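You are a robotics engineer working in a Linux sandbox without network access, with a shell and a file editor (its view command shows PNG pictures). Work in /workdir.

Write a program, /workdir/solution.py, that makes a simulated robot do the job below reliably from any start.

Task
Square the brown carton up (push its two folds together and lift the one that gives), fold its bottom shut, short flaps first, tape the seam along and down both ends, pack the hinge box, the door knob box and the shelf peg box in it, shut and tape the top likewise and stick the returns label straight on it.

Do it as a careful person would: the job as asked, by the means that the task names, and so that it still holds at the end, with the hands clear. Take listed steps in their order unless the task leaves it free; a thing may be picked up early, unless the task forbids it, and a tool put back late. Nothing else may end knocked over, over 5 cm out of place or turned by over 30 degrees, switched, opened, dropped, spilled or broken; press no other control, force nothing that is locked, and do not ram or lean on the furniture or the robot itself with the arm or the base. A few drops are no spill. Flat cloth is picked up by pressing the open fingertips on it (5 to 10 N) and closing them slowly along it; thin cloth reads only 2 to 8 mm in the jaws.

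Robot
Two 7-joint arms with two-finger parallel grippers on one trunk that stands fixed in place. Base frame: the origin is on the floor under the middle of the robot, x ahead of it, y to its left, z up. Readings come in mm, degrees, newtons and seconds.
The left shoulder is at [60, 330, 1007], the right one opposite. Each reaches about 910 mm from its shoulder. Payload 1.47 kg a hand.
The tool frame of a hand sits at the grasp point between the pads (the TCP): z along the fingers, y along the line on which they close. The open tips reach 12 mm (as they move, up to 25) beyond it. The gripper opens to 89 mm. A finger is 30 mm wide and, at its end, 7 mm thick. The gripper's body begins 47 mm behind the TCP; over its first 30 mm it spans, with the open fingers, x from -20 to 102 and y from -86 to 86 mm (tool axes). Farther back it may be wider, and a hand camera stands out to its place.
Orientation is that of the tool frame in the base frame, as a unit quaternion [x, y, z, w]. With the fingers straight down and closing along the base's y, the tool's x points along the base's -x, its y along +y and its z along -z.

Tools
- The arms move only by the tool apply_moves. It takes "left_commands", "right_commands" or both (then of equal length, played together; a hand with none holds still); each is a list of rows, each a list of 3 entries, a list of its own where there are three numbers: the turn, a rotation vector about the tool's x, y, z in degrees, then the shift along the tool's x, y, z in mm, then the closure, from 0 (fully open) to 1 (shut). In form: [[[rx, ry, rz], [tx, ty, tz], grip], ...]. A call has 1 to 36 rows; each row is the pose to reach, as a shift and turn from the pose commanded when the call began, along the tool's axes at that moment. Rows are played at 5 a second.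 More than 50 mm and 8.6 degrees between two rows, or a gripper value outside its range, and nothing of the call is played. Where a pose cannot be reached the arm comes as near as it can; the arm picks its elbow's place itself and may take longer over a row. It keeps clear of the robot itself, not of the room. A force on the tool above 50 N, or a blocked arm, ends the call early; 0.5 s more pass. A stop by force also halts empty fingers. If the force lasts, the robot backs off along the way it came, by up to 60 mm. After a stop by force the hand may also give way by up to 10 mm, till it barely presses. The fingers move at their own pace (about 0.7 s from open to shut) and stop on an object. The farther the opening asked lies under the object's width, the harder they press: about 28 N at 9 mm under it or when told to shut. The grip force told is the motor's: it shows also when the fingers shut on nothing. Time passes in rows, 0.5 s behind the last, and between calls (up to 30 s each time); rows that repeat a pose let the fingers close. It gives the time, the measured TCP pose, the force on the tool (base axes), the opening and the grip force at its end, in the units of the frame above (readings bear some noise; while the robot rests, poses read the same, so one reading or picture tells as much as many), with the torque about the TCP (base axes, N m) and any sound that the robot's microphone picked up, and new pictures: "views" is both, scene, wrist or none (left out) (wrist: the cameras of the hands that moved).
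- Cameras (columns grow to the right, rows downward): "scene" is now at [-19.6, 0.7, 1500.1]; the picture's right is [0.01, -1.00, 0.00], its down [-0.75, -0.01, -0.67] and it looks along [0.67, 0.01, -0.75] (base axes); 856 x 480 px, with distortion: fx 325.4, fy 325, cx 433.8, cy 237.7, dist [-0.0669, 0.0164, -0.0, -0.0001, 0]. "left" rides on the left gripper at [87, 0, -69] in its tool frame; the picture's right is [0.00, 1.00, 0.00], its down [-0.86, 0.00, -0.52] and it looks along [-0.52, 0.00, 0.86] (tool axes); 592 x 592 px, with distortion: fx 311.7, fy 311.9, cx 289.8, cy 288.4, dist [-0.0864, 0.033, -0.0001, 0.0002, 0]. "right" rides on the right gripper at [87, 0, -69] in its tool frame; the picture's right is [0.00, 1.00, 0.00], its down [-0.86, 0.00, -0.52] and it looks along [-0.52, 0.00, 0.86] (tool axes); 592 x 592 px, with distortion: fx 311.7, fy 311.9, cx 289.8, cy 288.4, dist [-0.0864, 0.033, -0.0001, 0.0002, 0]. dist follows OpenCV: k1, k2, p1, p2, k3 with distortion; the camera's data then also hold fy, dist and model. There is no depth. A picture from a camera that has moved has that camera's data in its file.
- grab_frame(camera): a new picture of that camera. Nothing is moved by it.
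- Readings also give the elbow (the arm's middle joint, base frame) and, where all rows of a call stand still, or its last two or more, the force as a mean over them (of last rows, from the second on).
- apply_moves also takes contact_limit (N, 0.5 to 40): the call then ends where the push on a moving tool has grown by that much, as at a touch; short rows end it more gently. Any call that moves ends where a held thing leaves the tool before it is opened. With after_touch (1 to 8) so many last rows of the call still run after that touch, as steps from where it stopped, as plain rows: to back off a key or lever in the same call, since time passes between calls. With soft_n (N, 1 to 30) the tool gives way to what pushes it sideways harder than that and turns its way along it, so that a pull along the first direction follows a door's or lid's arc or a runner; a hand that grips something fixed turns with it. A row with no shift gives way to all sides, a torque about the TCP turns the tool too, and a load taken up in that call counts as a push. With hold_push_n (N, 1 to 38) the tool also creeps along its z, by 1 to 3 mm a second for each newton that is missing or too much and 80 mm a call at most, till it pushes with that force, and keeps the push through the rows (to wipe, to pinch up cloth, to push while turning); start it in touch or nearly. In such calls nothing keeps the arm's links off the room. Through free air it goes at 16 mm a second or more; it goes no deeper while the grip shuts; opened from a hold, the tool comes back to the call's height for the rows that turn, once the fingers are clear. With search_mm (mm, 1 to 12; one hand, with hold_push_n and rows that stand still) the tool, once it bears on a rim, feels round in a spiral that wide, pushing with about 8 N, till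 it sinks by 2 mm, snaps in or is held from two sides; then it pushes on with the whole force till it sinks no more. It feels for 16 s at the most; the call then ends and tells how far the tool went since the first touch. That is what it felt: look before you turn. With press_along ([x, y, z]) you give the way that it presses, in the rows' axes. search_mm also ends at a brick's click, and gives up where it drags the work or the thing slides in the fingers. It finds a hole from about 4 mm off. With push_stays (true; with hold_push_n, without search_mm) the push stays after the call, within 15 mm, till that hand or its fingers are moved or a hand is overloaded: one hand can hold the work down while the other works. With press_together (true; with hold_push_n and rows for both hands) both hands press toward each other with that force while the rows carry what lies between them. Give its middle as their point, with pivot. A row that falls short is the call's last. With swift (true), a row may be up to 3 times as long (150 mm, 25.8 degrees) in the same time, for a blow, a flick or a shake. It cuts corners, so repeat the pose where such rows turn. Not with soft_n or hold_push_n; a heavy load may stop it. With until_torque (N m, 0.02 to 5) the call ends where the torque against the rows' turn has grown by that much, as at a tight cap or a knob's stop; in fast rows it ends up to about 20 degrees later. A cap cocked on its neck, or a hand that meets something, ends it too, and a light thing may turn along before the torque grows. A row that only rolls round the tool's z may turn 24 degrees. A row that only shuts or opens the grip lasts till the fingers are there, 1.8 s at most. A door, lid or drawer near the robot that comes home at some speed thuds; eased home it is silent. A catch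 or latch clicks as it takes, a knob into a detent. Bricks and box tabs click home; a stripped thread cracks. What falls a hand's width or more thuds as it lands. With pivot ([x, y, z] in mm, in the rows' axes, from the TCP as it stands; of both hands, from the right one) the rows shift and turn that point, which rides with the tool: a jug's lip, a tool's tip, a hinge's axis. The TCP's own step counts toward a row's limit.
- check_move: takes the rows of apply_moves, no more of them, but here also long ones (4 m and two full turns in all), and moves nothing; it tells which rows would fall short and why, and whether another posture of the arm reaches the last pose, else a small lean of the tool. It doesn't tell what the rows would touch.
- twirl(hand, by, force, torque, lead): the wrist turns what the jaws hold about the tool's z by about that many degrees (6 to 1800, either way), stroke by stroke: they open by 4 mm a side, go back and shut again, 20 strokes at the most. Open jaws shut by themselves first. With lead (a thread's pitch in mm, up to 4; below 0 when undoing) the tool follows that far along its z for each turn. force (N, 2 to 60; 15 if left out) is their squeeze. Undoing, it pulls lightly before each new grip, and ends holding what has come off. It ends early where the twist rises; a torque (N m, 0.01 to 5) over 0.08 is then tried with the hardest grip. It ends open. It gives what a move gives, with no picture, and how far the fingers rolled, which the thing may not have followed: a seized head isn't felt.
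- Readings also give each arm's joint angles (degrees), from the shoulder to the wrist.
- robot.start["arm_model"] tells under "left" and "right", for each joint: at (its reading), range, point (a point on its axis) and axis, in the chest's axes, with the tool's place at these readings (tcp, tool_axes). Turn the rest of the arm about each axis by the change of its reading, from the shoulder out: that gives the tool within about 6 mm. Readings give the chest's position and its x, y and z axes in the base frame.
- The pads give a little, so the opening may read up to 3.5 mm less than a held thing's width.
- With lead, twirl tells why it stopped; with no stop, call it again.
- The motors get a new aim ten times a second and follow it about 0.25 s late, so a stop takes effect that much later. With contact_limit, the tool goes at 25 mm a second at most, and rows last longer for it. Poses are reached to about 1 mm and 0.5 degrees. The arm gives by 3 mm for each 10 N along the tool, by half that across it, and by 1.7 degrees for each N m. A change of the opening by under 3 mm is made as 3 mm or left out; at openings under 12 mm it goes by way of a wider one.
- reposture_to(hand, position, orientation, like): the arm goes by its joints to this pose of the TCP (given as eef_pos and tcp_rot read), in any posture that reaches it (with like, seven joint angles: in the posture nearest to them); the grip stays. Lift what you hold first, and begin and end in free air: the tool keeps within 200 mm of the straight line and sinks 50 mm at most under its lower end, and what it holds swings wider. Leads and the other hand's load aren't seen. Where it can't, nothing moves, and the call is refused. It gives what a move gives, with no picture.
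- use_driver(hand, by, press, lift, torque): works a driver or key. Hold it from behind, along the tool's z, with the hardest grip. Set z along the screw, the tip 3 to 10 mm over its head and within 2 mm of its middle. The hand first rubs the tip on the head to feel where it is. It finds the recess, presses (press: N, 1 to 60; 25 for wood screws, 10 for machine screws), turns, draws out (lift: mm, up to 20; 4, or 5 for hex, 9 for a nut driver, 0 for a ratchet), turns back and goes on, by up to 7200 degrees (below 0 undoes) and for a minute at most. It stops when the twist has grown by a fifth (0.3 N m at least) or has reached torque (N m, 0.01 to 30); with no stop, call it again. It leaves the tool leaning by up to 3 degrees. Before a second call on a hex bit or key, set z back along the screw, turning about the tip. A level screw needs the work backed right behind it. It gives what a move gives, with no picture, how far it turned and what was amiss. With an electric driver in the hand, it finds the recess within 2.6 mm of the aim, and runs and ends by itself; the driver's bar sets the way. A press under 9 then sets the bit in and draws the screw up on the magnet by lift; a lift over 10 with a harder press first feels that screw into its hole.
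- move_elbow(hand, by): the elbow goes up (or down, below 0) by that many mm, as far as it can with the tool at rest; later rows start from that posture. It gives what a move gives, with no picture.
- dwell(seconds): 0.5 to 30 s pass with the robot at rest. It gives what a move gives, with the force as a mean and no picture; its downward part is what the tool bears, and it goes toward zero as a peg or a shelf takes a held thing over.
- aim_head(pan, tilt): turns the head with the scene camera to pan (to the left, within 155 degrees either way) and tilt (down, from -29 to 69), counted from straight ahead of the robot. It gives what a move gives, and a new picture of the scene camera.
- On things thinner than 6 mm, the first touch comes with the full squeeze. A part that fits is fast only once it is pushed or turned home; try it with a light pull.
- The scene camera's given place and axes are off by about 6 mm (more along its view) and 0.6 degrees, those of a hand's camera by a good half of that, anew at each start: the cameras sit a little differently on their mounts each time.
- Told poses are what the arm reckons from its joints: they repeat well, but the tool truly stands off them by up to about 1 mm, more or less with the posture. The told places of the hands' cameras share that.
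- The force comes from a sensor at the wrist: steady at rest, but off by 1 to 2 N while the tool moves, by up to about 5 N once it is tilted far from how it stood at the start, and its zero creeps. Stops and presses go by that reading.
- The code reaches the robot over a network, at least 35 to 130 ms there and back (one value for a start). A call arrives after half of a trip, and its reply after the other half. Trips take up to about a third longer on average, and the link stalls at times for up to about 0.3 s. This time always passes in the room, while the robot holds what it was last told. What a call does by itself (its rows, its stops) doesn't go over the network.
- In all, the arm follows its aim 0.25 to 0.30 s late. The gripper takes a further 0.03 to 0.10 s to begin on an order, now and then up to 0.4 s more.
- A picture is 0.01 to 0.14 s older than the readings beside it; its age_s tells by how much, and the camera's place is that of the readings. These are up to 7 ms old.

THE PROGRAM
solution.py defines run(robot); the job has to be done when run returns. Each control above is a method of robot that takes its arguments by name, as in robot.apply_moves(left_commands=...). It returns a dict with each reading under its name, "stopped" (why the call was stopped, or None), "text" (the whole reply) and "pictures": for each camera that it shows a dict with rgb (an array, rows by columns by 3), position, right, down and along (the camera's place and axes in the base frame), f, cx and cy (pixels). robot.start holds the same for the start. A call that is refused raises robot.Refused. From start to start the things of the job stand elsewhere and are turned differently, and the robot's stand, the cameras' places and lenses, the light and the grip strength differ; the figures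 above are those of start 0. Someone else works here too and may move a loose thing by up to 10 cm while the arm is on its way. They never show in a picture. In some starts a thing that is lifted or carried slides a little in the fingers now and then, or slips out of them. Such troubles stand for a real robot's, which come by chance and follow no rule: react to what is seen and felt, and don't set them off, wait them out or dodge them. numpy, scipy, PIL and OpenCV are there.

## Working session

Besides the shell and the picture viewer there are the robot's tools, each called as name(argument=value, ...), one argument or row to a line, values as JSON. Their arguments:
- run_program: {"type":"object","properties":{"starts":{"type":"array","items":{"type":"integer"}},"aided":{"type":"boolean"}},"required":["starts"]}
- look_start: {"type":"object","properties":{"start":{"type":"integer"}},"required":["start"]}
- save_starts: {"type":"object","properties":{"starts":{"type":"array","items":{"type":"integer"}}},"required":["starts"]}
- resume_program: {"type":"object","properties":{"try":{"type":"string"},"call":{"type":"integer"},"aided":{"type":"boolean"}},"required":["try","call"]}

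Start 0 reads:
time_s: 0.0
left_eef_pos: [446.8, 120.2, 1004.5]
left_tcp_rot: [0.0, 1.0, 0.0, 0.0]
left_ft_force: [0.0, 0.0, 0.0]
left_moment: [0.0, 0.0, 0.0]
left_width: 88.8
left_grasp_force: 0.0
left_joint angles: [40.7, -7.0, -11.6, 118.3, -1.5, 68.7, -150.3]
left_elbow: [78.1, 328.0, 1304.0]
right_eef_pos: [404.5, -225.4, 1047.6]
right_tcp_rot: [0.0, 1.0, 0.001, 0.001]
right_ft_force: [0.0, 0.0, 0.0]
right_moment: [0.0, 0.0, 0.0]
right_width: 88.8
right_grasp_force: 0.0
right_joint angles: [77.4, -37.2, -45.3, 125.1, -25.6, 83.4, -138.4]
right_elbow: [64.2, -481.9, 1263.1]
chest position: [-0.1, -0.1, 1007.0]
chest axes: [[1.0, 0.0, 0.0], [0.0, 1.0, 0.0], [0.0, 0.0, 1.0]]
head pan, tilt: [0.5, 48.3]
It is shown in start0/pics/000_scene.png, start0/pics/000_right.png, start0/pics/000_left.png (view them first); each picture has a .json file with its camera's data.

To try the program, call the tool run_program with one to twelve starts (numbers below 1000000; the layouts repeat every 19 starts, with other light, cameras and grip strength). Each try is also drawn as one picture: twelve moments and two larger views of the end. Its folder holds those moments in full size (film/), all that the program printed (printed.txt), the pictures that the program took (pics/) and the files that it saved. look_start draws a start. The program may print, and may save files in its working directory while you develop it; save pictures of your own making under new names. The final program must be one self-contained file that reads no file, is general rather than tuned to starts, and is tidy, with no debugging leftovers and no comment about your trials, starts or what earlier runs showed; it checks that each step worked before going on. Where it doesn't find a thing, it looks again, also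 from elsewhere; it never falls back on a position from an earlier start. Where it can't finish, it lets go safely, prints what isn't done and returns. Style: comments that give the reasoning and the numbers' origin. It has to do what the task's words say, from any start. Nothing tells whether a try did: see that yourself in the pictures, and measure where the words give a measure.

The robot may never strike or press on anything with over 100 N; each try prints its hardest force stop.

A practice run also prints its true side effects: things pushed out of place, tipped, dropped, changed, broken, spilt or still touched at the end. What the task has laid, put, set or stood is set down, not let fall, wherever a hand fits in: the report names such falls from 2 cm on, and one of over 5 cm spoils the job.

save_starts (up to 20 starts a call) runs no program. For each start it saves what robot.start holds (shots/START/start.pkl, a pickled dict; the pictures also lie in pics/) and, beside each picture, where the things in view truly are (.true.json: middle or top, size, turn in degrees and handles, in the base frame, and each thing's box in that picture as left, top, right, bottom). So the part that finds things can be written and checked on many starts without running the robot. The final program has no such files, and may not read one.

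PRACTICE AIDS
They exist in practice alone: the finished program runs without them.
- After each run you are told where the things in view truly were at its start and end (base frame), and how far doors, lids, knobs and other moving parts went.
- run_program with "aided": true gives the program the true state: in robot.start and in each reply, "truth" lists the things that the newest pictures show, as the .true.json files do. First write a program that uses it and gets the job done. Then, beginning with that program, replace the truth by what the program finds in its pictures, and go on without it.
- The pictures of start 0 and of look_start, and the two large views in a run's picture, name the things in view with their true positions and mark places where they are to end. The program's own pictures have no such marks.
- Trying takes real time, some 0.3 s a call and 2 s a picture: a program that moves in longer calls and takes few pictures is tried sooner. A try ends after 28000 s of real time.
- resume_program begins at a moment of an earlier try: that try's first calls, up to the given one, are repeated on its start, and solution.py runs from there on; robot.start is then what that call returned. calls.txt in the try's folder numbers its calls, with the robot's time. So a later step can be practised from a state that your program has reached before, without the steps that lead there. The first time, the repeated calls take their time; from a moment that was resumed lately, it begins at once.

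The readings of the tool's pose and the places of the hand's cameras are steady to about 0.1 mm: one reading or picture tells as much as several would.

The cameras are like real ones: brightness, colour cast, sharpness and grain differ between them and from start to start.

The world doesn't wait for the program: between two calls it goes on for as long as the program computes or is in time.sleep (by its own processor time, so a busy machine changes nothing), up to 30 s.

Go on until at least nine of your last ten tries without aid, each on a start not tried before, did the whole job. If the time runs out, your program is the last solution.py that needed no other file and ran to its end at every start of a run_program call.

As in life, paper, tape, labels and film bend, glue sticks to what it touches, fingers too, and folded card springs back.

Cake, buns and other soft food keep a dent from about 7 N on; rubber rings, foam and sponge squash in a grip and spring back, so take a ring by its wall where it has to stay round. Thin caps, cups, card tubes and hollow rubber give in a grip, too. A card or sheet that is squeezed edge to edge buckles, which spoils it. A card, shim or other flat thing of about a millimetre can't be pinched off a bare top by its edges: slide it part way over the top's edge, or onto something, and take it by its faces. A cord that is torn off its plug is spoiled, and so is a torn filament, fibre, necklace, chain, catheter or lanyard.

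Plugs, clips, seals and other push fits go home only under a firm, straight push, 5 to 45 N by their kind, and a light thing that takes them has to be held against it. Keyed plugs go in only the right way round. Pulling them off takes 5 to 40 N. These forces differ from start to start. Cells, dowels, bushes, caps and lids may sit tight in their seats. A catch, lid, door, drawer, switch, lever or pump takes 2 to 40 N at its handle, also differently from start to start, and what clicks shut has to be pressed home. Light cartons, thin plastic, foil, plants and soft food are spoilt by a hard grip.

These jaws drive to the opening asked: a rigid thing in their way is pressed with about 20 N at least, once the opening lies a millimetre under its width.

```bash
cd /workdir; ls -laR . | head -50; nproc; free -g; python3 -c "import numpy, scipy, cv2, PIL; print(numpy.__version__, scipy.__version__, cv2.__version__, PIL.__version__)"; python3 --version
```

```text
.:
total 16
drwxr-xr-x  4 agent agent 4096 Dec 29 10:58 .
drwxr-xr-x 22 root  root  4096 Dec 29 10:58 ..
drwxr-xr-x  2 agent agent 4096 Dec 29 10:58 pics
drwxr-xr-x  3 agent agent 4096 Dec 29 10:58 start0

./pics:
total 8
drwxr-xr-x 2 agent agent 4096 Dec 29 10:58 .
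drwxr-xr-x 4 agent agent 4096 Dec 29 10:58 ..

./start0:
total 12
drwxr-xr-x 3 agent agent 4096 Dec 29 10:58 .
drwxr-xr-x 4 agent agent 4096 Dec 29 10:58 ..
drwxr-xr-x 2 agent agent 4096 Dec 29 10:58 pics

./start0/pics:
total 1520
drwxr-xr-x 2 agent agent   4096 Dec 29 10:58 .
drwxr-xr-x 3 agent agent   4096 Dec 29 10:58 ..
-rw-r--r-- 1 agent agent    271 Jan  1  1970 000_left.json
-rw-r--r-- 1 agent agent 454865 Jan  1  1970 000_left.png
-rw-r--r-- 1 agent agent    273 Jan  1  1970 000_right.json
-rw-r--r-- 1 agent agent 514033 Jan  1  1970 000_right.png
-rw-r--r-- 1 agent agent    268 Jan  1  1970 000_scene.json
-rw-r--r-- 1 agent agent 557235 Jan  1  1970 000_scene.png
2
               total        used        free      shared  buff/cache   available
Mem:               3           0           3           0           0           3
Swap:              0           0           0
2.3.5 1.16.1 4.12.0 12.3.0
Python 3.13.15
```

View /workdir/start0/pics/000_scene.png

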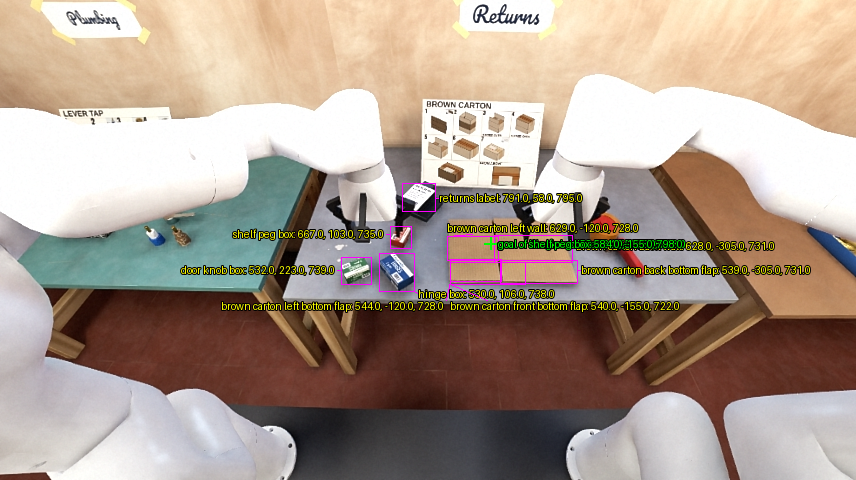

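View /workdir/start0/pics/000_right.png

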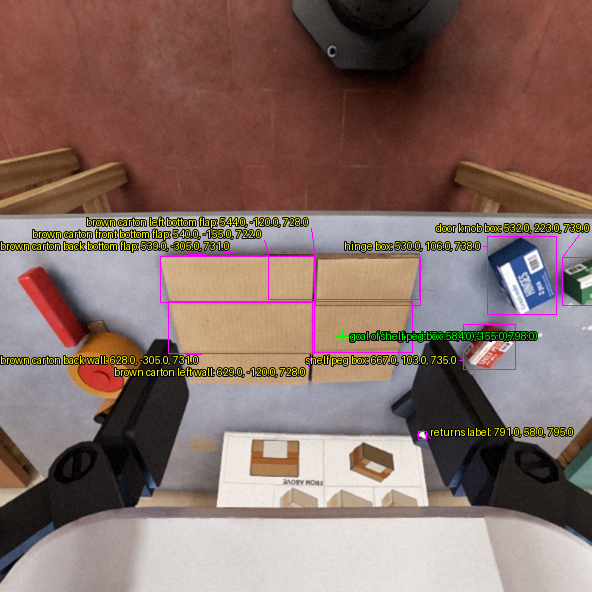

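View /workdir/start0/pics/000_left.png

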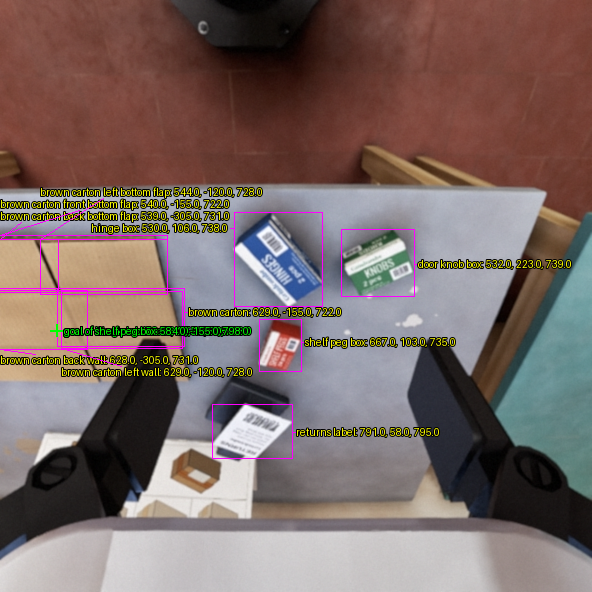

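save_starts(
  starts=[0,1,2,3,4,5,6,7,8,9,10,11,12,13,14,15,16,17,18],
)

```text
shots/0: start.pkl, pics/000_scene.true.json, pics/000_right.true.json, pics/000_left.true.json
shots/1: start.pkl, pics/000_scene.true.json, pics/000_right.true.json, pics/000_left.true.json
shots/2: start.pkl, pics/000_scene.true.json, pics/000_right.true.json, pics/000_left.true.json
shots/3: start.pkl, pics/000_scene.true.json, pics/000_right.true.json, pics/000_left.true.json
shots/4: start.pkl, pics/000_scene.true.json, pics/000_right.true.json, pics/000_left.true.json
shots/5: start.pkl, pics/000_scene.true.json, pics/000_right.true.json, pics/000_left.true.json
shots/6: start.pkl, pics/000_scene.true.json, pics/000_right.true.json, pics/000_left.true.json
shots/7: start.pkl, pics/000_scene.true.json, pics/000_right.true.json, pics/000_left.true.json
shots/8: start.pkl, pics/000_scene.true.json, pics/000_right.true.json, pics/000_left.true.json
shots/9: start.pkl, pics/000_scene.true.json, pics/000_right.true.json, pics/000_left.true.json
shots/10: start.pkl, pics/000_scene.true.json, pics/000_right.true.json, pics/000_left.true.json
shots/11: start.pkl, pics/000_scene.true.json, pics/000_right.true.json, pics/000_left.true.json
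shots/12: start.pkl, pics/000_scene.true.json, pics/000_right.true.json, pics/000_left.true.json
shots/13: start.pkl, pics/000_scene.true.json, pics/000_right.true.json, pics/000_left.true.json
shots/14: start.pkl, pics/000_scene.true.json, pics/000_right.true.json, pics/000_left.true.json
shots/15: start.pkl, pics/000_scene.true.json, pics/000_right.true.json, pics/000_left.true.json
shots/16: start.pkl, pics/000_scene.true.json, pics/000_right.true.json, pics/000_left.true.json
shots/17: start.pkl, pics/000_scene.true.json, pics/000_right.true.json, pics/000_left.true.json
shots/18: start.pkl, pics/000_scene.true.json, pics/000_right.true.json, pics/000_left.true.json
```

```bash
cd /workdir; cat start0/pics/*.json
```

```text
{"position": [359.9, 119.8, 1072.9], "right": [-0.0018, 1.0, 0.0014], "down": [0.8563, 0.0008, 0.5164], "along": [0.5164, 0.0021, -0.8563], "f": 311.7, "cx": 289.8, "cy": 288.4, "fy": 311.9, "dist": [-0.0864, 0.033, -0.0001, 0.0002, 0], "model": "radial", "age_s": 0.041}{"position": [316.9, -225.0, 1115.7], "right": [-0.0016, 1.0, 0.0035], "down": [0.8546, -0.0005, 0.5192], "along": [0.5192, 0.0038, -0.8546], "f": 311.7, "cx": 289.8, "cy": 288.4, "fy": 311.9, "dist": [-0.0864, 0.033, -0.0001, 0.0002, 0], "model": "radial", "age_s": 0.035}{"position": [-19.6, 0.7, 1500.1], "right": [0.0089, -1.0, 0.0], "down": [-0.7466, -0.0066, -0.6652], "along": [0.6652, 0.0059, -0.7466], "f": 325.4, "cx": 433.8, "cy": 237.7, "fy": 325.0, "dist": [-0.0669, 0.0164, -0.0, -0.0001, 0], "model": "radial", "age_s": 0.037}
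```

```bash
cd /workdir; ls -R shots/0; cat shots/0/pics/000_scene.true.json; echo; python3 -c "
import pickle
s=pickle.load(open('shots/0/start.pkl','rb'))
for k,v in s.items():
    if k=='pictures':
        for c,p in v.items(): print(c,{a:(b if a!='rgb' else b.shape) for a,b in p.items()})
    else: print(k,repr(v))
"
```

```text
shots/0:
pics
start.pkl

shots/0/pics:
000_left.json
000_left.png
000_left.true.json
000_right.json
000_right.png
000_right.true.json
000_scene.json
000_scene.png
000_scene.true.json
{"time_s": 0.0, "things": [{"name": "brown carton", "centre": [629.0, -155.0, 722.0], "size": [220.0, 101.0, 4.0], "yaw": -90.0, "tilt": 0, "foot_top_z": [720.0, 723.0]}, {"name": "hinge box", "centre": [530.0, 106.0, 738.0], "size": [100.0, 52.0, 36.0], "yaw": -142.0, "tilt": 0, "foot_top_z": [720.0, 756.0], "box": [379, 253, 414, 291]}, {"name": "brown carton inside", "top": [584.0, -155.0, 798.0], "size": [208.0, 138.0], "yaw": -90.0}, {"name": "door knob box", "centre": [532.0, 223.0, 739.0], "size": [70.0, 45.0, 38.0], "yaw": 119.0, "tilt": 0, "foot_top_z": [720.0, 758.0], "box": [341, 257, 371, 284]}, {"name": "shelf peg box", "centre": [667.0, 103.0, 735.0], "size": [65.0, 42.0, 30.0], "yaw": 161.0, "tilt": 0, "foot_top_z": [720.0, 750.0], "box": [390, 226, 411, 248]}, {"name": "returns label", "centre": [791.0, 58.0, 795.0], "size": [76.0, 114.0, 0.0], "yaw": -121.0, "tilt": 0, "foot_top_z": [794.0, 796.0], "box": [402, 183, 435, 211]}, {"name": "brown carton back bottom flap", "centre": [539.0, -305.0, 731.0], "handles": [[510.0, -340.0, 731.0]], "moves": "turns", "axis": [0.0, -1.0, 0.0], "pivot": [578.0, -305.0, 731.0], "now": 0.0, "shut_open": [90.0, 0.0], "box": [500, 260, 577, 283]}, {"name": "brown carton front bottom flap", "centre": [540.0, -155.0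, 722.0], "handles": [[510.0, -119.0, 722.0]], "moves": "turns", "axis": [0.0, 1.0, 0.0], "pivot": [578.0, -155.0, 722.0], "now": 0.0, "shut_open": [90.0, 0.0], "box": [450, 262, 525, 284]}, {"name": "brown carton left bottom flap", "centre": [544.0, -120.0, 728.0], "handles": [[514.0, -144.0, 729.0]], "moves": "turns", "axis": [0.0, -1.0, 0.03], "pivot": [582.0, -120.0, 728.0], "now": 0.0, "shut_open": [90.0, 0.0], "box": [450, 259, 501, 281]}, {"name": "brown carton back wall", "centre": [628.0, -305.0, 731.0], "moves": "turns", "axis": [-1.0, 0.0, 0.0], "pivot": [628.0, -415.0, 729.0], "now": 178.0, "shut_open": [90.0, 0.0], "box": [494, 235, 572, 262]}, {"name": "brown carton left wall", "centre": [629.0, -120.0, 728.0], "moves": "turns", "axis": [-1.0, 0.0, 0.0], "pivot": [628.0, -195.0, 729.0], "now": 2.0, "shut_open": [90.0, 0.0], "box": [447, 236, 498, 260]}]}
stopped None
text 'time_s: 0.0\nleft_eef_pos: [446.8, 120.2, 1004.5]\nleft_tcp_rot: [0.0, 1.0, 0.0, 0.0]\nleft_ft_force: [0.0, 0.0, 0.0]\nleft_moment: [0.0, 0.0, 0.0]\nleft_width: 88.8\nleft_grasp_force: 0.0\nleft_joint angles: [40.7, -7.0, -11.6, 118.3, -1.5, 68.7, -150.3]\nleft_elbow: [78.1, 328.0, 1304.0]\nright_eef_pos: [404.5, -225.4, 1047.6]\nright_tcp_rot: [0.0, 1.0, 0.001, 0.001]\nright_ft_force: [0.0, 0.0, 0.0]\nright_moment: [0.0, 0.0, 0.0]\nright_width: 88.8\nright_grasp_force: 0.0\nright_joint angles: [77.4, -37.2, -45.3, 125.1, -25.6, 83.4, -138.4]\nright_elbow: [64.2, -481.9, 1263.1]\nchest position: [-0.1, -0.1, 1007.0]\nchest axes: [[1.0, 0.0, 0.0], [0.0, 1.0, 0.0], [0.0, 0.0, 1.0]]\nhead pan, tilt: [0.5, 48.3]'
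time_s 0.0
left_eef_pos [446.8, 120.2, 1004.5]
left_tcp_rot [0.0, 1.0, 0.0, 0.0]
left_ft_force [0.0, 0.0, 0.0]
left_moment [0.0, 0.0, 0.0]
left_width 88.8
left_grasp_force 0.0
left_joint angles [40.7, -7.0, -11.6, 118.3, -1.5, 68.7, -150.3]
left_elbow [78.1, 328.0, 1304.0]
right_eef_pos [404.5, -225.4, 1047.6]
right_tcp_rot [0.0, 1.0, 0.001, 0.001]
right_ft_force [0.0, 0.0, 0.0]
right_moment [0.0, 0.0, 0.0]
right_width 88.8
right_grasp_force 0.0
right_joint angles [77.4, -37.2, -45.3, 125.1, -25.6, 83.4, -138.4]
right_elbow [64.2, -481.9, 1263.1]
chest position [-0.1, -0.1, 1007.0]
chest axes [[1.0, 0.0, 0.0], [0.0, 1.0, 0.0], [0.0, 0.0, 1.0]]
head pan, tilt [0.5, 48.3]
scene {'position': array([-1.9600e+01,  7.0000e-01,  1.5001e+03]), 'right': array([ 0.0089, -1.    ,  0.    ]), 'down': array([-0.7466, -0.0066, -0.6652]), 'along': array([ 0.6652,  0.0059, -0.7466]), 'f': 325.4, 'cx': 433.8, 'cy': 237.7, 'fy': 325.0, 'dist': array([-0.0669,  0.0164, -0.    , -0.0001,  0.    ]), 'model': 'radial', 'age_s': 0.037, 'rgb': (480, 856, 3)}
right {'position': array([ 316.9, -225. , 1115.7]), 'right': array([-0.0016,  1.    ,  0.0035]), 'down': array([ 8.546e-01, -5.000e-04,  5.192e-01]), 'along': array([ 0.5192,  0.0038, -0.8546]), 'f': 311.7, 'cx': 289.8, 'cy': 288.4, 'fy': 311.9, 'dist': array([-0.0864,  0.033 , -0.0001,  0.0002,  0.    ]), 'model': 'radial', 'age_s': 0.035, 'rgb': (592, 592, 3)}
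left {'position': array([ 359.9,  119.8, 1072.9]), 'right': array([-0.0018,  1.    ,  0.0014]), 'down': array([8.563e-01, 8.000e-04, 5.164e-01]), 'along': array([ 0.5164,  0.0021, -0.8563]), 'f': 311.7, 'cx': 289.8, 'cy': 288.4, 'fy': 311.9, 'dist': array([-0.0864,  0.033 , -0.0001,  0.0002,  0.    ]), 'model': 'radial', 'age_s': 0.041, 'rgb': (592, 592, 3)}
arm_model {'left': {'at': [40.68, -7.02, -11.6, 118.26, -1.52, 68.67, -150.27], 'range': [[-175.0, 175.0], [-116.0, 118.0], [-175.0, 175.0], [-3.0, 181.0], [-175.0, 175.0], [-95.0, 178.0], [-175.0, 175.0]], 'point': [[60.0, 330.0, 0.0], [60.0, 330.0, 0.0], [32.8, 353.3, 290.8], [78.4, 328.1, 297.1], [380.9, 157.7, 244.4], [380.9, 157.7, 244.4], [446.9, 120.1, 147.3]], 'axis': [[0.0, 0.0, -1.0], [0.6519, 0.7583, 0.0], [0.0927, -0.0797, -0.9925], [0.4873, 0.8729, -0.0246], [-0.8087, 0.4617, 0.3646], [0.4959, 0.8684, 0.0002], [0.0007, -0.0006, 1.0]], 'slides': [False, False, False, False, False, False, False], 'tcp': [446.8, 120.2, -2.5], 'tool_axes': [[-1.0, 0.0, 0.0007], [0.0, 1.0, 0.0006], [-0.0007, 0.0006, -1.0]]}, 'right': {'at': [77.35, -37.15, -45.33, 125.12, -25.58, 83.4, -138.45], 'range': [[-175.0, 175.0], [-116.0, 118.0], [-175.0, 175.0], [-3.0, 181.0], [-175.0, 175.0], [-95.0, 178.0], [-175.0, 175.0]], 'point': [[60.0, -330.0, 0.0], [60.0, -330.0, 0.0], [21.3, -502.7, 233.5], [64.1, -482.1, 255.8], [347.0, -276.4, 287.2], [347.0, -276.4, 287.2], [404.1, -225.7, 190.4]], 'axis': [[0.0, 0.0, 1.0], [-0.9757, 0.2189, 0.0], [-0.1322, -0.5893, 0.797], [-0.5619, 0.707, 0.4295], [0.7439, 0.6589, -0.1113], [-0.663, 0.7486, 0.0004], [0.0025, 0.0027, -1.0]], 'slides': [False, False, False, False, False, False, False], 'tcp': [404.5, -225.3, 40.6], 'tool_axes': [[-1.0, 0.0004, -0.0025], [0.0004, 1.0, 0.0027], [0.0025, 0.0027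, -1.0]]}}
```

```bash
cd /workdir; mkdir -p v; python3 -c "
import pickle,numpy as np,cv2
ims=[]
for i in range(19):
    s=pickle.load(open(f'shots/{i}/start.pkl','rb'))
    im=s['pictures']['scene']['rgb'][60:380,180:740].copy()
    cv2.putText(im,str(i),(5,25),0,0.9,(255,255,0),2)
    ims.append(im)
ims.append(ims[0]*0)
for k in range(0,20,9):
    g=ims[k:k+9]
    while len(g)<9: g.append(ims[0]*0)
    cv2.imwrite(f'v/ov{k}.png',np.vstack([np.hstack(g[j:j+3]) for j in range(0,9,3)])[:,:,::-1])
"
```

```text
(no output)
```

View /workdir/v/ov0.png

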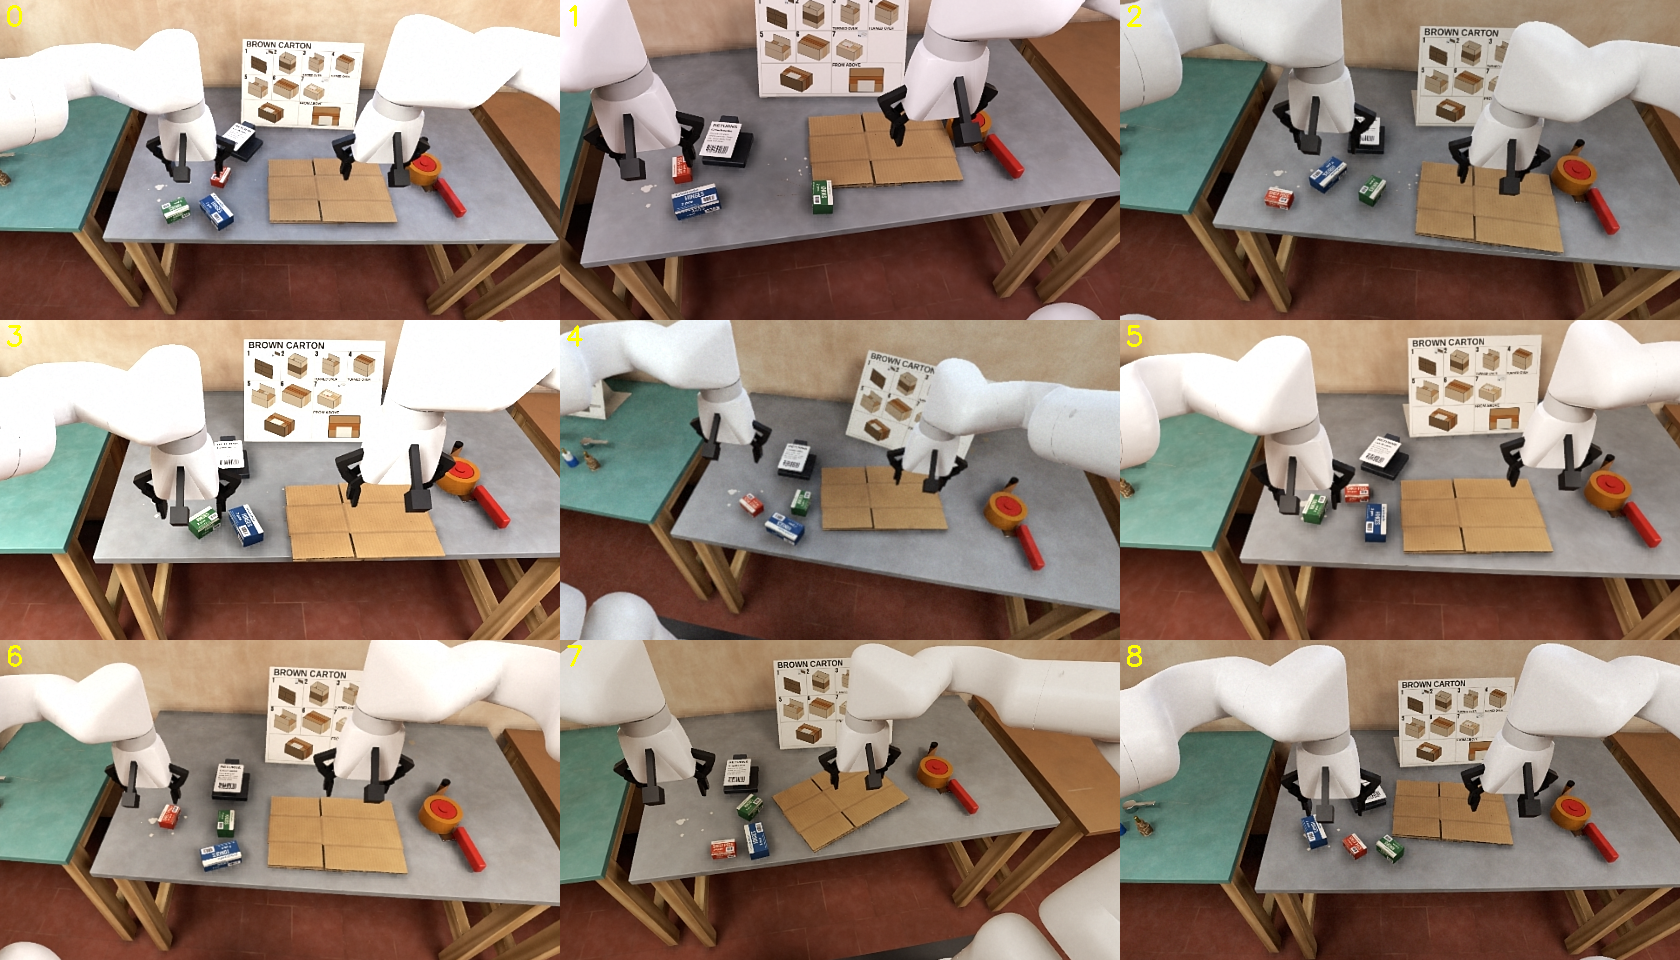

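View /workdir/v/ov9.png

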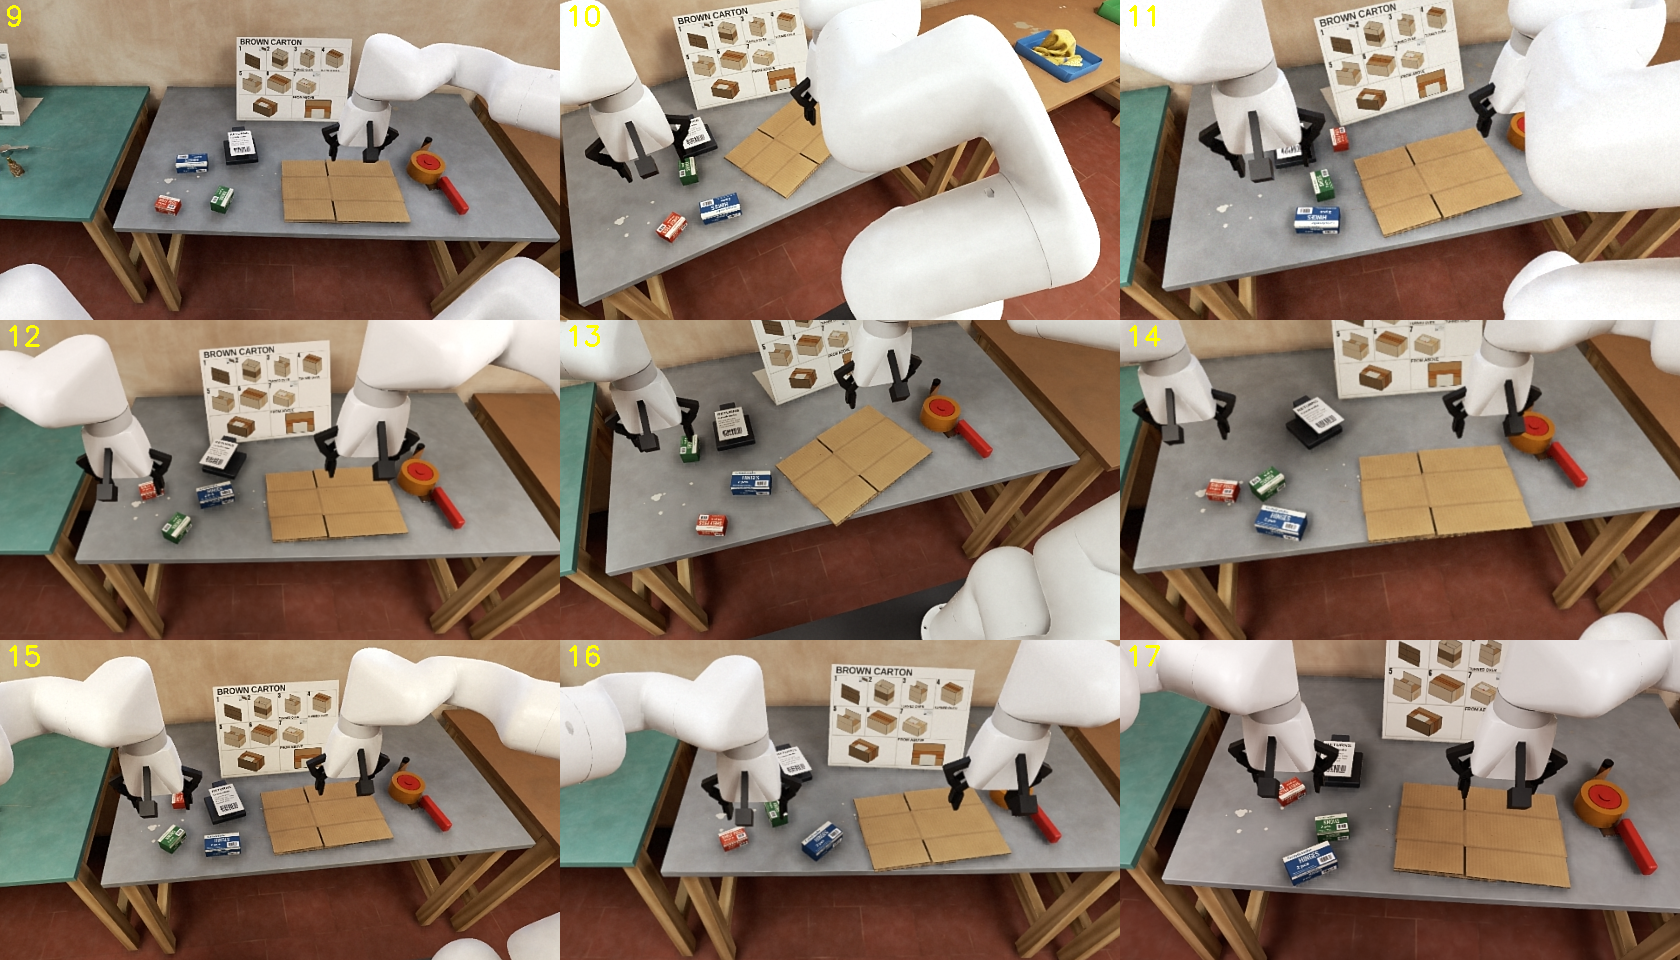

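```bash
cd /workdir; python3 -c "
import json
for i in range(19):
    T={}
    for c in ['scene','left','right']:
        for t in json.load(open(f'shots/{i}/pics/000_{c}.true.json'))['things']: T[t['name']]=t
    print('--',i)
    for n,t in T.items():
        if 'flap' in n or 'wall' in n: continue
        print('  ',n,t.get('centre',t.get('top')),t.get('size'),t.get('yaw'),t.get('foot_top_z'), {k:v for k,v in t.items() if k not in ('name','centre','top','size','yaw','foot_top_z','box','tilt')})
"
```

```text
-- 0
   brown carton [629.0, -155.0, 722.0] [220.0, 101.0, 4.0] -90.0 [720.0, 723.0] {}
   hinge box [530.0, 106.0, 738.0] [100.0, 52.0, 36.0] -142.0 [720.0, 756.0] {}
   brown carton inside [584.0, -155.0, 798.0] [208.0, 138.0] -90.0 None {}
   door knob box [532.0, 223.0, 739.0] [70.0, 45.0, 38.0] 119.0 [720.0, 758.0] {}
   shelf peg box [667.0, 103.0, 735.0] [65.0, 42.0, 30.0] 161.0 [720.0, 750.0] {}
   returns label [791.0, 58.0, 795.0] [76.0, 114.0, 0.0] -121.0 [794.0, 796.0] {}
-- 1
   brown carton [684.0, -223.0, 722.0] [220.0, 101.0, 4.0] -96.0 [720.0, 723.0] {}
   hinge box [562.0, 168.0, 738.0] [100.0, 52.0, 36.0] -79.0 [720.0, 756.0] {}
   brown carton inside [640.0, -219.0, 798.0] [208.0, 138.0] -96.0 None {}
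   door knob box [530.0, -119.0, 739.0] [70.0, 45.0, 38.0] 173.0 [720.0, 758.0] {}
   shelf peg box [670.0, 206.0, 735.0] [65.0, 42.0, 30.0] 4.0 [720.0, 750.0] {}
   returns label [699.0, 101.0, 795.0] [76.0, 114.0, 0.0] -105.0 [794.0, 796.0] {}
   label feeder [724.0, 94.0, 757.0] [110.0, 118.0, 75.0] -105.0 [720.0, 795.0] {}
-- 2
   brown carton [592.0, -164.0, 722.0] [220.0, 101.0, 4.0] -93.0 [720.0, 723.0] {}
   hinge box [629.0, 196.0, 738.0] [100.0, 52.0, 36.0] 149.0 [720.0, 756.0] {}
   brown carton inside [548.0, -162.0, 798.0] [208.0, 138.0] -93.0 None {}
   door knob box [586.0, 69.0, 739.0] [70.0, 45.0, 38.0] 155.0 [720.0, 758.0] {}
   shelf peg box [535.0, 311.0, 735.0] [65.0, 42.0, 30.0] -97.0 [720.0, 750.0] {}
   returns label [761.0, 106.0, 795.0] [76.0, 114.0, 0.0] -86.0 [794.0, 796.0] {}
-- 3
   brown carton [660.0, -213.0, 722.0] [220.0, 101.0, 4.0] -90.0 [720.0, 723.0] {}
   hinge box [632.0, 4.0, 738.0] [100.0, 52.0, 36.0] -158.0 [720.0, 756.0] {}
   brown carton inside [615.0, -213.0, 798.0] [208.0, 138.0] -90.0 None {}
   door knob box [641.0, 107.0, 739.0] [70.0, 45.0, 38.0] -49.0 [720.0, 758.0] {}
   shelf peg box [813.0, 167.0, 735.0] [65.0, 42.0, 30.0] 23.0 [720.0, 750.0] {}
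   returns label [840.0, 49.0, 795.0] [76.0, 114.0, 0.0] -86.0 [794.0, 796.0] {}
-- 4
   brown carton [638.0, 4.0, 722.0] [220.0, 101.0, 4.0] -79.0 [720.0, 723.0] {}
   hinge box [469.0, 190.0, 738.0] [100.0, 52.0, 36.0] 71.0 [720.0, 756.0] {}
   brown carton inside [594.0, -4.0, 798.0] [208.0, 138.0] -79.0 None {}
   door knob box [567.0, 163.0, 739.0] [70.0, 45.0, 38.0] -3.0 [720.0, 758.0] {}
   shelf peg box [533.0, 310.0, 735.0] [65.0, 42.0, 30.0] 56.0 [720.0, 750.0] {}
   returns label [703.0, 215.0, 795.0] [76.0, 114.0, 0.0] -92.0 [794.0, 796.0] {}
   label feeder [729.0, 214.0, 757.0] [110.0, 118.0, 75.0] -92.0 [720.0, 795.0] {}
   red tape gun [612.0, -456.0, 749.0] [307.0, 125.0, 58.0] 10.0 [720.0, 778.0] {'handles': [[523.0, -489.0, 749.0]]}
-- 5
   brown carton [662.0, -134.0, 722.0] [220.0, 101.0, 4.0] -88.0 [720.0, 723.0] {}
   hinge box [612.0, 40.0, 738.0] [100.0, 52.0, 36.0] -179.0 [720.0, 756.0] {}
   brown carton inside [617.0, -135.0, 798.0] [208.0, 138.0] -88.0 None {}
   door knob box [649.0, 202.0, 739.0] [70.0, 45.0, 38.0] -9.0 [720.0, 758.0] {}
   shelf peg box [717.0, 99.0, 735.0] [65.0, 42.0, 30.0] -84.0 [720.0, 750.0] {}
   returns label [827.0, 38.0, 795.0] [76.0, 114.0, 0.0] -114.0 [794.0, 796.0] {}
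-- 6
   brown carton [578.0, -105.0, 722.0] [220.0, 101.0, 4.0] -90.0 [720.0, 723.0] {}
   hinge box [466.0, 127.0, 738.0] [100.0, 52.0, 36.0] 111.0 [720.0, 756.0] {}
   brown carton inside [533.0, -105.0, 798.0] [208.0, 138.0] -90.0 None {}
   door knob box [574.0, 126.0, 739.0] [70.0, 45.0, 38.0] -176.0 [720.0, 758.0] {}
   shelf peg box [590.0, 293.0, 735.0] [65.0, 42.0, 30.0] -9.0 [720.0, 750.0] {}
   returns label [703.0, 130.0, 795.0] [76.0, 114.0, 0.0] -90.0 [794.0, 796.0] {}
   label feeder [729.0, 130.0, 757.0] [110.0, 118.0, 75.0] -90.0 [720.0, 795.0] {}
-- 7
   brown carton [620.0, -138.0, 722.0] [220.0, 101.0, 4.0] -66.0 [720.0, 723.0] {}
   hinge box [517.0, 65.0, 738.0] [100.0, 52.0, 36.0] 7.0 [720.0, 756.0] {}
   brown carton inside [580.0, -156.0, 798.0] [208.0, 138.0] -66.0 None {}
   door knob box [642.0, 78.0, 739.0] [70.0, 45.0, 38.0] -41.0 [720.0, 758.0] {}
   shelf peg box [503.0, 158.0, 735.0] [65.0, 42.0, 30.0] -90.0 [720.0, 750.0] {}
   returns label [748.0, 106.0, 795.0] [76.0, 114.0, 0.0] -95.0 [794.0, 796.0] {}
-- 8
   brown carton [691.0, -185.0, 722.0] [220.0, 101.0, 4.0] -97.0 [720.0, 723.0] {}
   hinge box [585.0, 174.0, 738.0] [100.0, 52.0, 36.0] -157.0 [720.0, 756.0] {}
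   brown carton inside [646.0, -180.0, 798.0] [208.0, 138.0] -97.0 None {}
   door knob box [518.0, -54.0, 739.0] [70.0, 45.0, 38.0] 45.0 [720.0, 758.0] {}
   shelf peg box [530.0, 48.0, 735.0] [65.0, 42.0, 30.0] -145.0 [720.0, 750.0] {}
   returns label [713.0, 9.0, 795.0] [76.0, 114.0, 0.0] -69.0 [794.0, 796.0] {}
-- 9
   hinge box [748.0, 225.0, 738.0] [100.0, 52.0, 36.0] 97.0 [720.0, 756.0] {}
   brown carton inside [617.0, -179.0, 798.0] [208.0, 138.0] -89.0 None {}
   door knob box [597.0, 112.0, 739.0] [70.0, 45.0, 38.0] 162.0 [720.0, 758.0] {}
   shelf peg box [572.0, 270.0, 735.0] [65.0, 42.0, 30.0] -103.0 [720.0, 750.0] {}
   returns label [792.0, 65.0, 795.0] [76.0, 114.0, 0.0] -80.0 [794.0, 796.0] {}
   scaled cartridge [698.0, 810.0, 757.0] [35.0, 35.0, 74.0] -90.0 [720.0, 794.0] {}
   new cartridge [698.0, 900.0, 757.0] [35.0, 35.0, 74.0] -90.0 [720.0, 794.0] {}
   red tape gun [712.0, -556.0, 749.0] [307.0, 125.0, 58.0] 10.0 [720.0, 778.0] {'handles': [[623.0, -589.0, 749.0]]}
-- 10
   brown carton [645.0, -277.0, 722.0] [220.0, 101.0, 4.0] -66.0 [720.0, 723.0] {}
   hinge box [531.0, -59.0, 738.0] [100.0, 52.0, 36.0] 81.0 [720.0, 756.0] {}
   brown carton inside [604.0, -295.0, 798.0] [208.0, 138.0] -66.0 None {}
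   door knob box [700.0, -18.0, 739.0] [70.0, 45.0, 38.0] 169.0 [720.0, 758.0] {}
   shelf peg box [538.0, 71.0, 735.0] [65.0, 42.0, 30.0] 124.0 [720.0, 750.0] {}
   returns label [787.0, -72.0, 795.0] [76.0, 114.0, 0.0] -91.0 [794.0, 796.0] {}
-- 11
   brown carton [557.0, -220.0, 722.0] [220.0, 101.0, 4.0] -84.0 [720.0, 723.0] {}
   hinge box [489.0, 16.0, 738.0] [100.0, 52.0, 36.0] 78.0 [720.0, 756.0] {}
   brown carton inside [513.0, -225.0, 798.0] [208.0, 138.0] -84.0 None {}
   door knob box [589.0, -8.0, 739.0] [70.0, 45.0, 38.0] 6.0 [720.0, 758.0] {}
   shelf peg box [745.0, -73.0, 735.0] [65.0, 42.0, 30.0] 0.0 [720.0, 750.0] {}
   returns label [709.0, 54.0, 795.0] [76.0, 114.0, 0.0] -88.0 [794.0, 796.0] {}
-- 12
   brown carton [624.0, -149.0, 722.0] [220.0, 101.0, 4.0] -87.0 [720.0, 723.0] {}
   hinge box [648.0, 111.0, 738.0] [100.0, 52.0, 36.0] -74.0 [720.0, 756.0] {}
   brown carton inside [579.0, -151.0, 798.0] [208.0, 138.0] -87.0 None {}
   door knob box [533.0, 207.0, 739.0] [70.0, 45.0, 38.0] 151.0 [720.0, 758.0] {}
   shelf peg box [677.0, 303.0, 735.0] [65.0, 42.0, 30.0] -70.0 [720.0, 750.0] {}
   returns label [764.0, 102.0, 795.0] [76.0, 114.0, 0.0] -111.0 [794.0, 796.0] {}
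-- 13
   brown carton [534.0, -228.0, 722.0] [220.0, 101.0, 4.0] -65.0 [720.0, 723.0] {}
   hinge box [549.0, -6.0, 738.0] [100.0, 52.0, 36.0] -105.0 [720.0, 756.0] {}
   brown carton inside [494.0, -247.0, 798.0] [208.0, 138.0] -65.0 None {}
   door knob box [715.0, 141.0, 739.0] [70.0, 45.0, 38.0] 173.0 [720.0, 758.0] {}
   shelf peg box [451.0, 109.0, 735.0] [65.0, 42.0, 30.0] 72.0 [720.0, 750.0] {}
   returns label [723.0, 14.0, 795.0] [76.0, 114.0, 0.0] -90.0 [794.0, 796.0] {}
   label feeder [749.0, 14.0, 757.0] [110.0, 118.0, 75.0] -90.0 [720.0, 795.0] {}
   red tape gun [612.0, -606.0, 749.0] [307.0, 125.0, 58.0] 10.0 [720.0, 778.0] {'handles': [[523.0, -639.0, 749.0]]}
-- 14
   brown carton [563.0, -191.0, 722.0] [220.0, 101.0, 4.0] -92.0 [720.0, 723.0] {}
   hinge box [509.0, 104.0, 738.0] [100.0, 52.0, 36.0] -111.0 [720.0, 756.0] {}
   brown carton inside [519.0, -189.0, 798.0] [208.0, 138.0] -92.0 None {}
   door knob box [624.0, 134.0, 739.0] [70.0, 45.0, 38.0] 128.0 [720.0, 758.0] {}
   shelf peg box [622.0, 238.0, 735.0] [65.0, 42.0, 30.0] -105.0 [720.0, 750.0] {}
   returns label [786.0, 0.0, 795.0] [76.0, 114.0, 0.0] -58.0 [794.0, 796.0] {}
   label feeder [808.0, 14.0, 757.0] [110.0, 118.0, 75.0] -58.0 [720.0, 795.0] {}
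   red tape gun [662.0, -556.0, 749.0] [307.0, 125.0, 58.0] 10.0 [720.0, 778.0] {'handles': [[573.0, -589.0, 749.0]]}
-- 15
   brown carton [625.0, -217.0, 722.0] [220.0, 101.0, 4.0] -87.0 [720.0, 723.0] {}
   hinge box [535.0, 29.0, 738.0] [100.0, 52.0, 36.0] -89.0 [720.0, 756.0] {}
   brown carton inside [581.0, -219.0, 798.0] [208.0, 138.0] -87.0 None {}
   door knob box [569.0, 175.0, 739.0] [70.0, 45.0, 38.0] -37.0 [720.0, 758.0] {}
   shelf peg box [736.0, 162.0, 735.0] [65.0, 42.0, 30.0] -1.0 [720.0, 750.0] {}
   returns label [660.0, 10.0, 795.0] [76.0, 114.0, 0.0] -76.0 [794.0, 796.0] {}
   label feeder [686.0, 16.0, 757.0] [110.0, 118.0, 75.0] -76.0 [720.0, 795.0] {}
-- 16
   brown carton [631.0, -253.0, 722.0] [220.0, 101.0, 4.0] -83.0 [720.0, 723.0] {}
   hinge box [578.0, -36.0, 738.0] [100.0, 52.0, 36.0] -45.0 [720.0, 756.0] {}
   brown carton inside [587.0, -259.0, 798.0] [208.0, 138.0] -83.0 None {}
   door knob box [679.0, 89.0, 739.0] [70.0, 45.0, 38.0] -159.0 [720.0, 758.0] {}
   shelf peg box [590.0, 195.0, 735.0] [65.0, 42.0, 30.0] -64.0 [720.0, 750.0] {}
   returns label [830.0, 46.0, 795.0] [76.0, 114.0, 0.0] -68.0 [794.0, 796.0] {}
-- 17
   brown carton [571.0, -130.0, 722.0] [220.0, 101.0, 4.0] -94.0 [720.0, 723.0] {}
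   hinge box [448.0, 158.0, 738.0] [100.0, 52.0, 36.0] -60.0 [720.0, 756.0] {}
   brown carton inside [526.0, -127.0, 798.0] [208.0, 138.0] -94.0 None {}
   door knob box [541.0, 124.0, 739.0] [70.0, 45.0, 38.0] -77.0 [720.0, 758.0] {}
   shelf peg box [644.0, 239.0, 735.0] [65.0, 42.0, 30.0] 132.0 [720.0, 750.0] {}
   returns label [703.0, 130.0, 795.0] [76.0, 114.0, 0.0] -90.0 [794.0, 796.0] {}
   label feeder [729.0, 130.0, 757.0] [110.0, 118.0, 75.0] -90.0 [720.0, 795.0] {}
-- 18
   brown carton [562.0, -214.0, 722.0] [220.0, 101.0, 4.0] -14.0 [720.0, 723.0] {}
   hinge box [460.0, 155.0, 738.0] [100.0, 52.0, 36.0] 104.0 [720.0, 756.0] {}
   brown carton inside [552.0, -257.0, 798.0] [208.0, 138.0] -14.0 None {}
   door knob box [577.0, 75.0, 739.0] [70.0, 45.0, 38.0] 14.0 [720.0, 758.0] {}
   shelf peg box [631.0, 291.0, 735.0] [65.0, 42.0, 30.0] 123.0 [720.0, 750.0] {}
   returns label [694.0, 58.0, 795.0] [76.0, 114.0, 0.0] -114.0 [794.0, 796.0] {}
   label feeder [718.0, 48.0, 757.0] [110.0, 118.0, 75.0] -114.0 [720.0, 795.0] {}
   red tape gun [612.0, -506.0, 749.0] [307.0, 125.0, 58.0] 10.0 [720.0, 778.0] {'handles': [[523.0, -539.0, 749.0]]}
```

look_start(
  start=18,
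)

```text
time_s: 0.0
left_eef_pos: [504.4, 94.9, 961.2]
left_tcp_rot: [-0.001, 1.0, 0.0, -0.001]
left_ft_force: [0.0, 0.0, 0.0]
left_moment: [0.0, 0.0, 0.0]
left_width: 88.8
left_grasp_force: 0.1
left_joint angles: [4.2, 7.3, 24.8, 109.8, -3.4, 63.7, -149.5]
left_elbow: [142.8, 302.0, 1292.0]
right_eef_pos: [482.8, -289.5, 1017.5]
right_tcp_rot: [0.0, 1.0, 0.0, 0.0]
right_ft_force: [0.0, 0.0, 0.0]
right_moment: [0.0, 0.0, 0.0]
right_width: 88.8
right_grasp_force: 0.1
right_joint angles: [71.4, -21.1, -57.6, 118.9, -18.4, 73.6, -159.0]
right_elbow: [77.0, -419.1, 1291.1]
chest position: [-0.0, 0.2, 1007.0]
chest axes: [[1.0, 0.0, 0.0], [0.0, 1.0, 0.0], [0.0, 0.0, 1.0]]
head pan, tilt: [3.4, 51.8]
pictures: runs/002_start18/pics/000_scene.png, runs/002_start18/pics/000_right.png, runs/002_start18/pics/000_left.png
```

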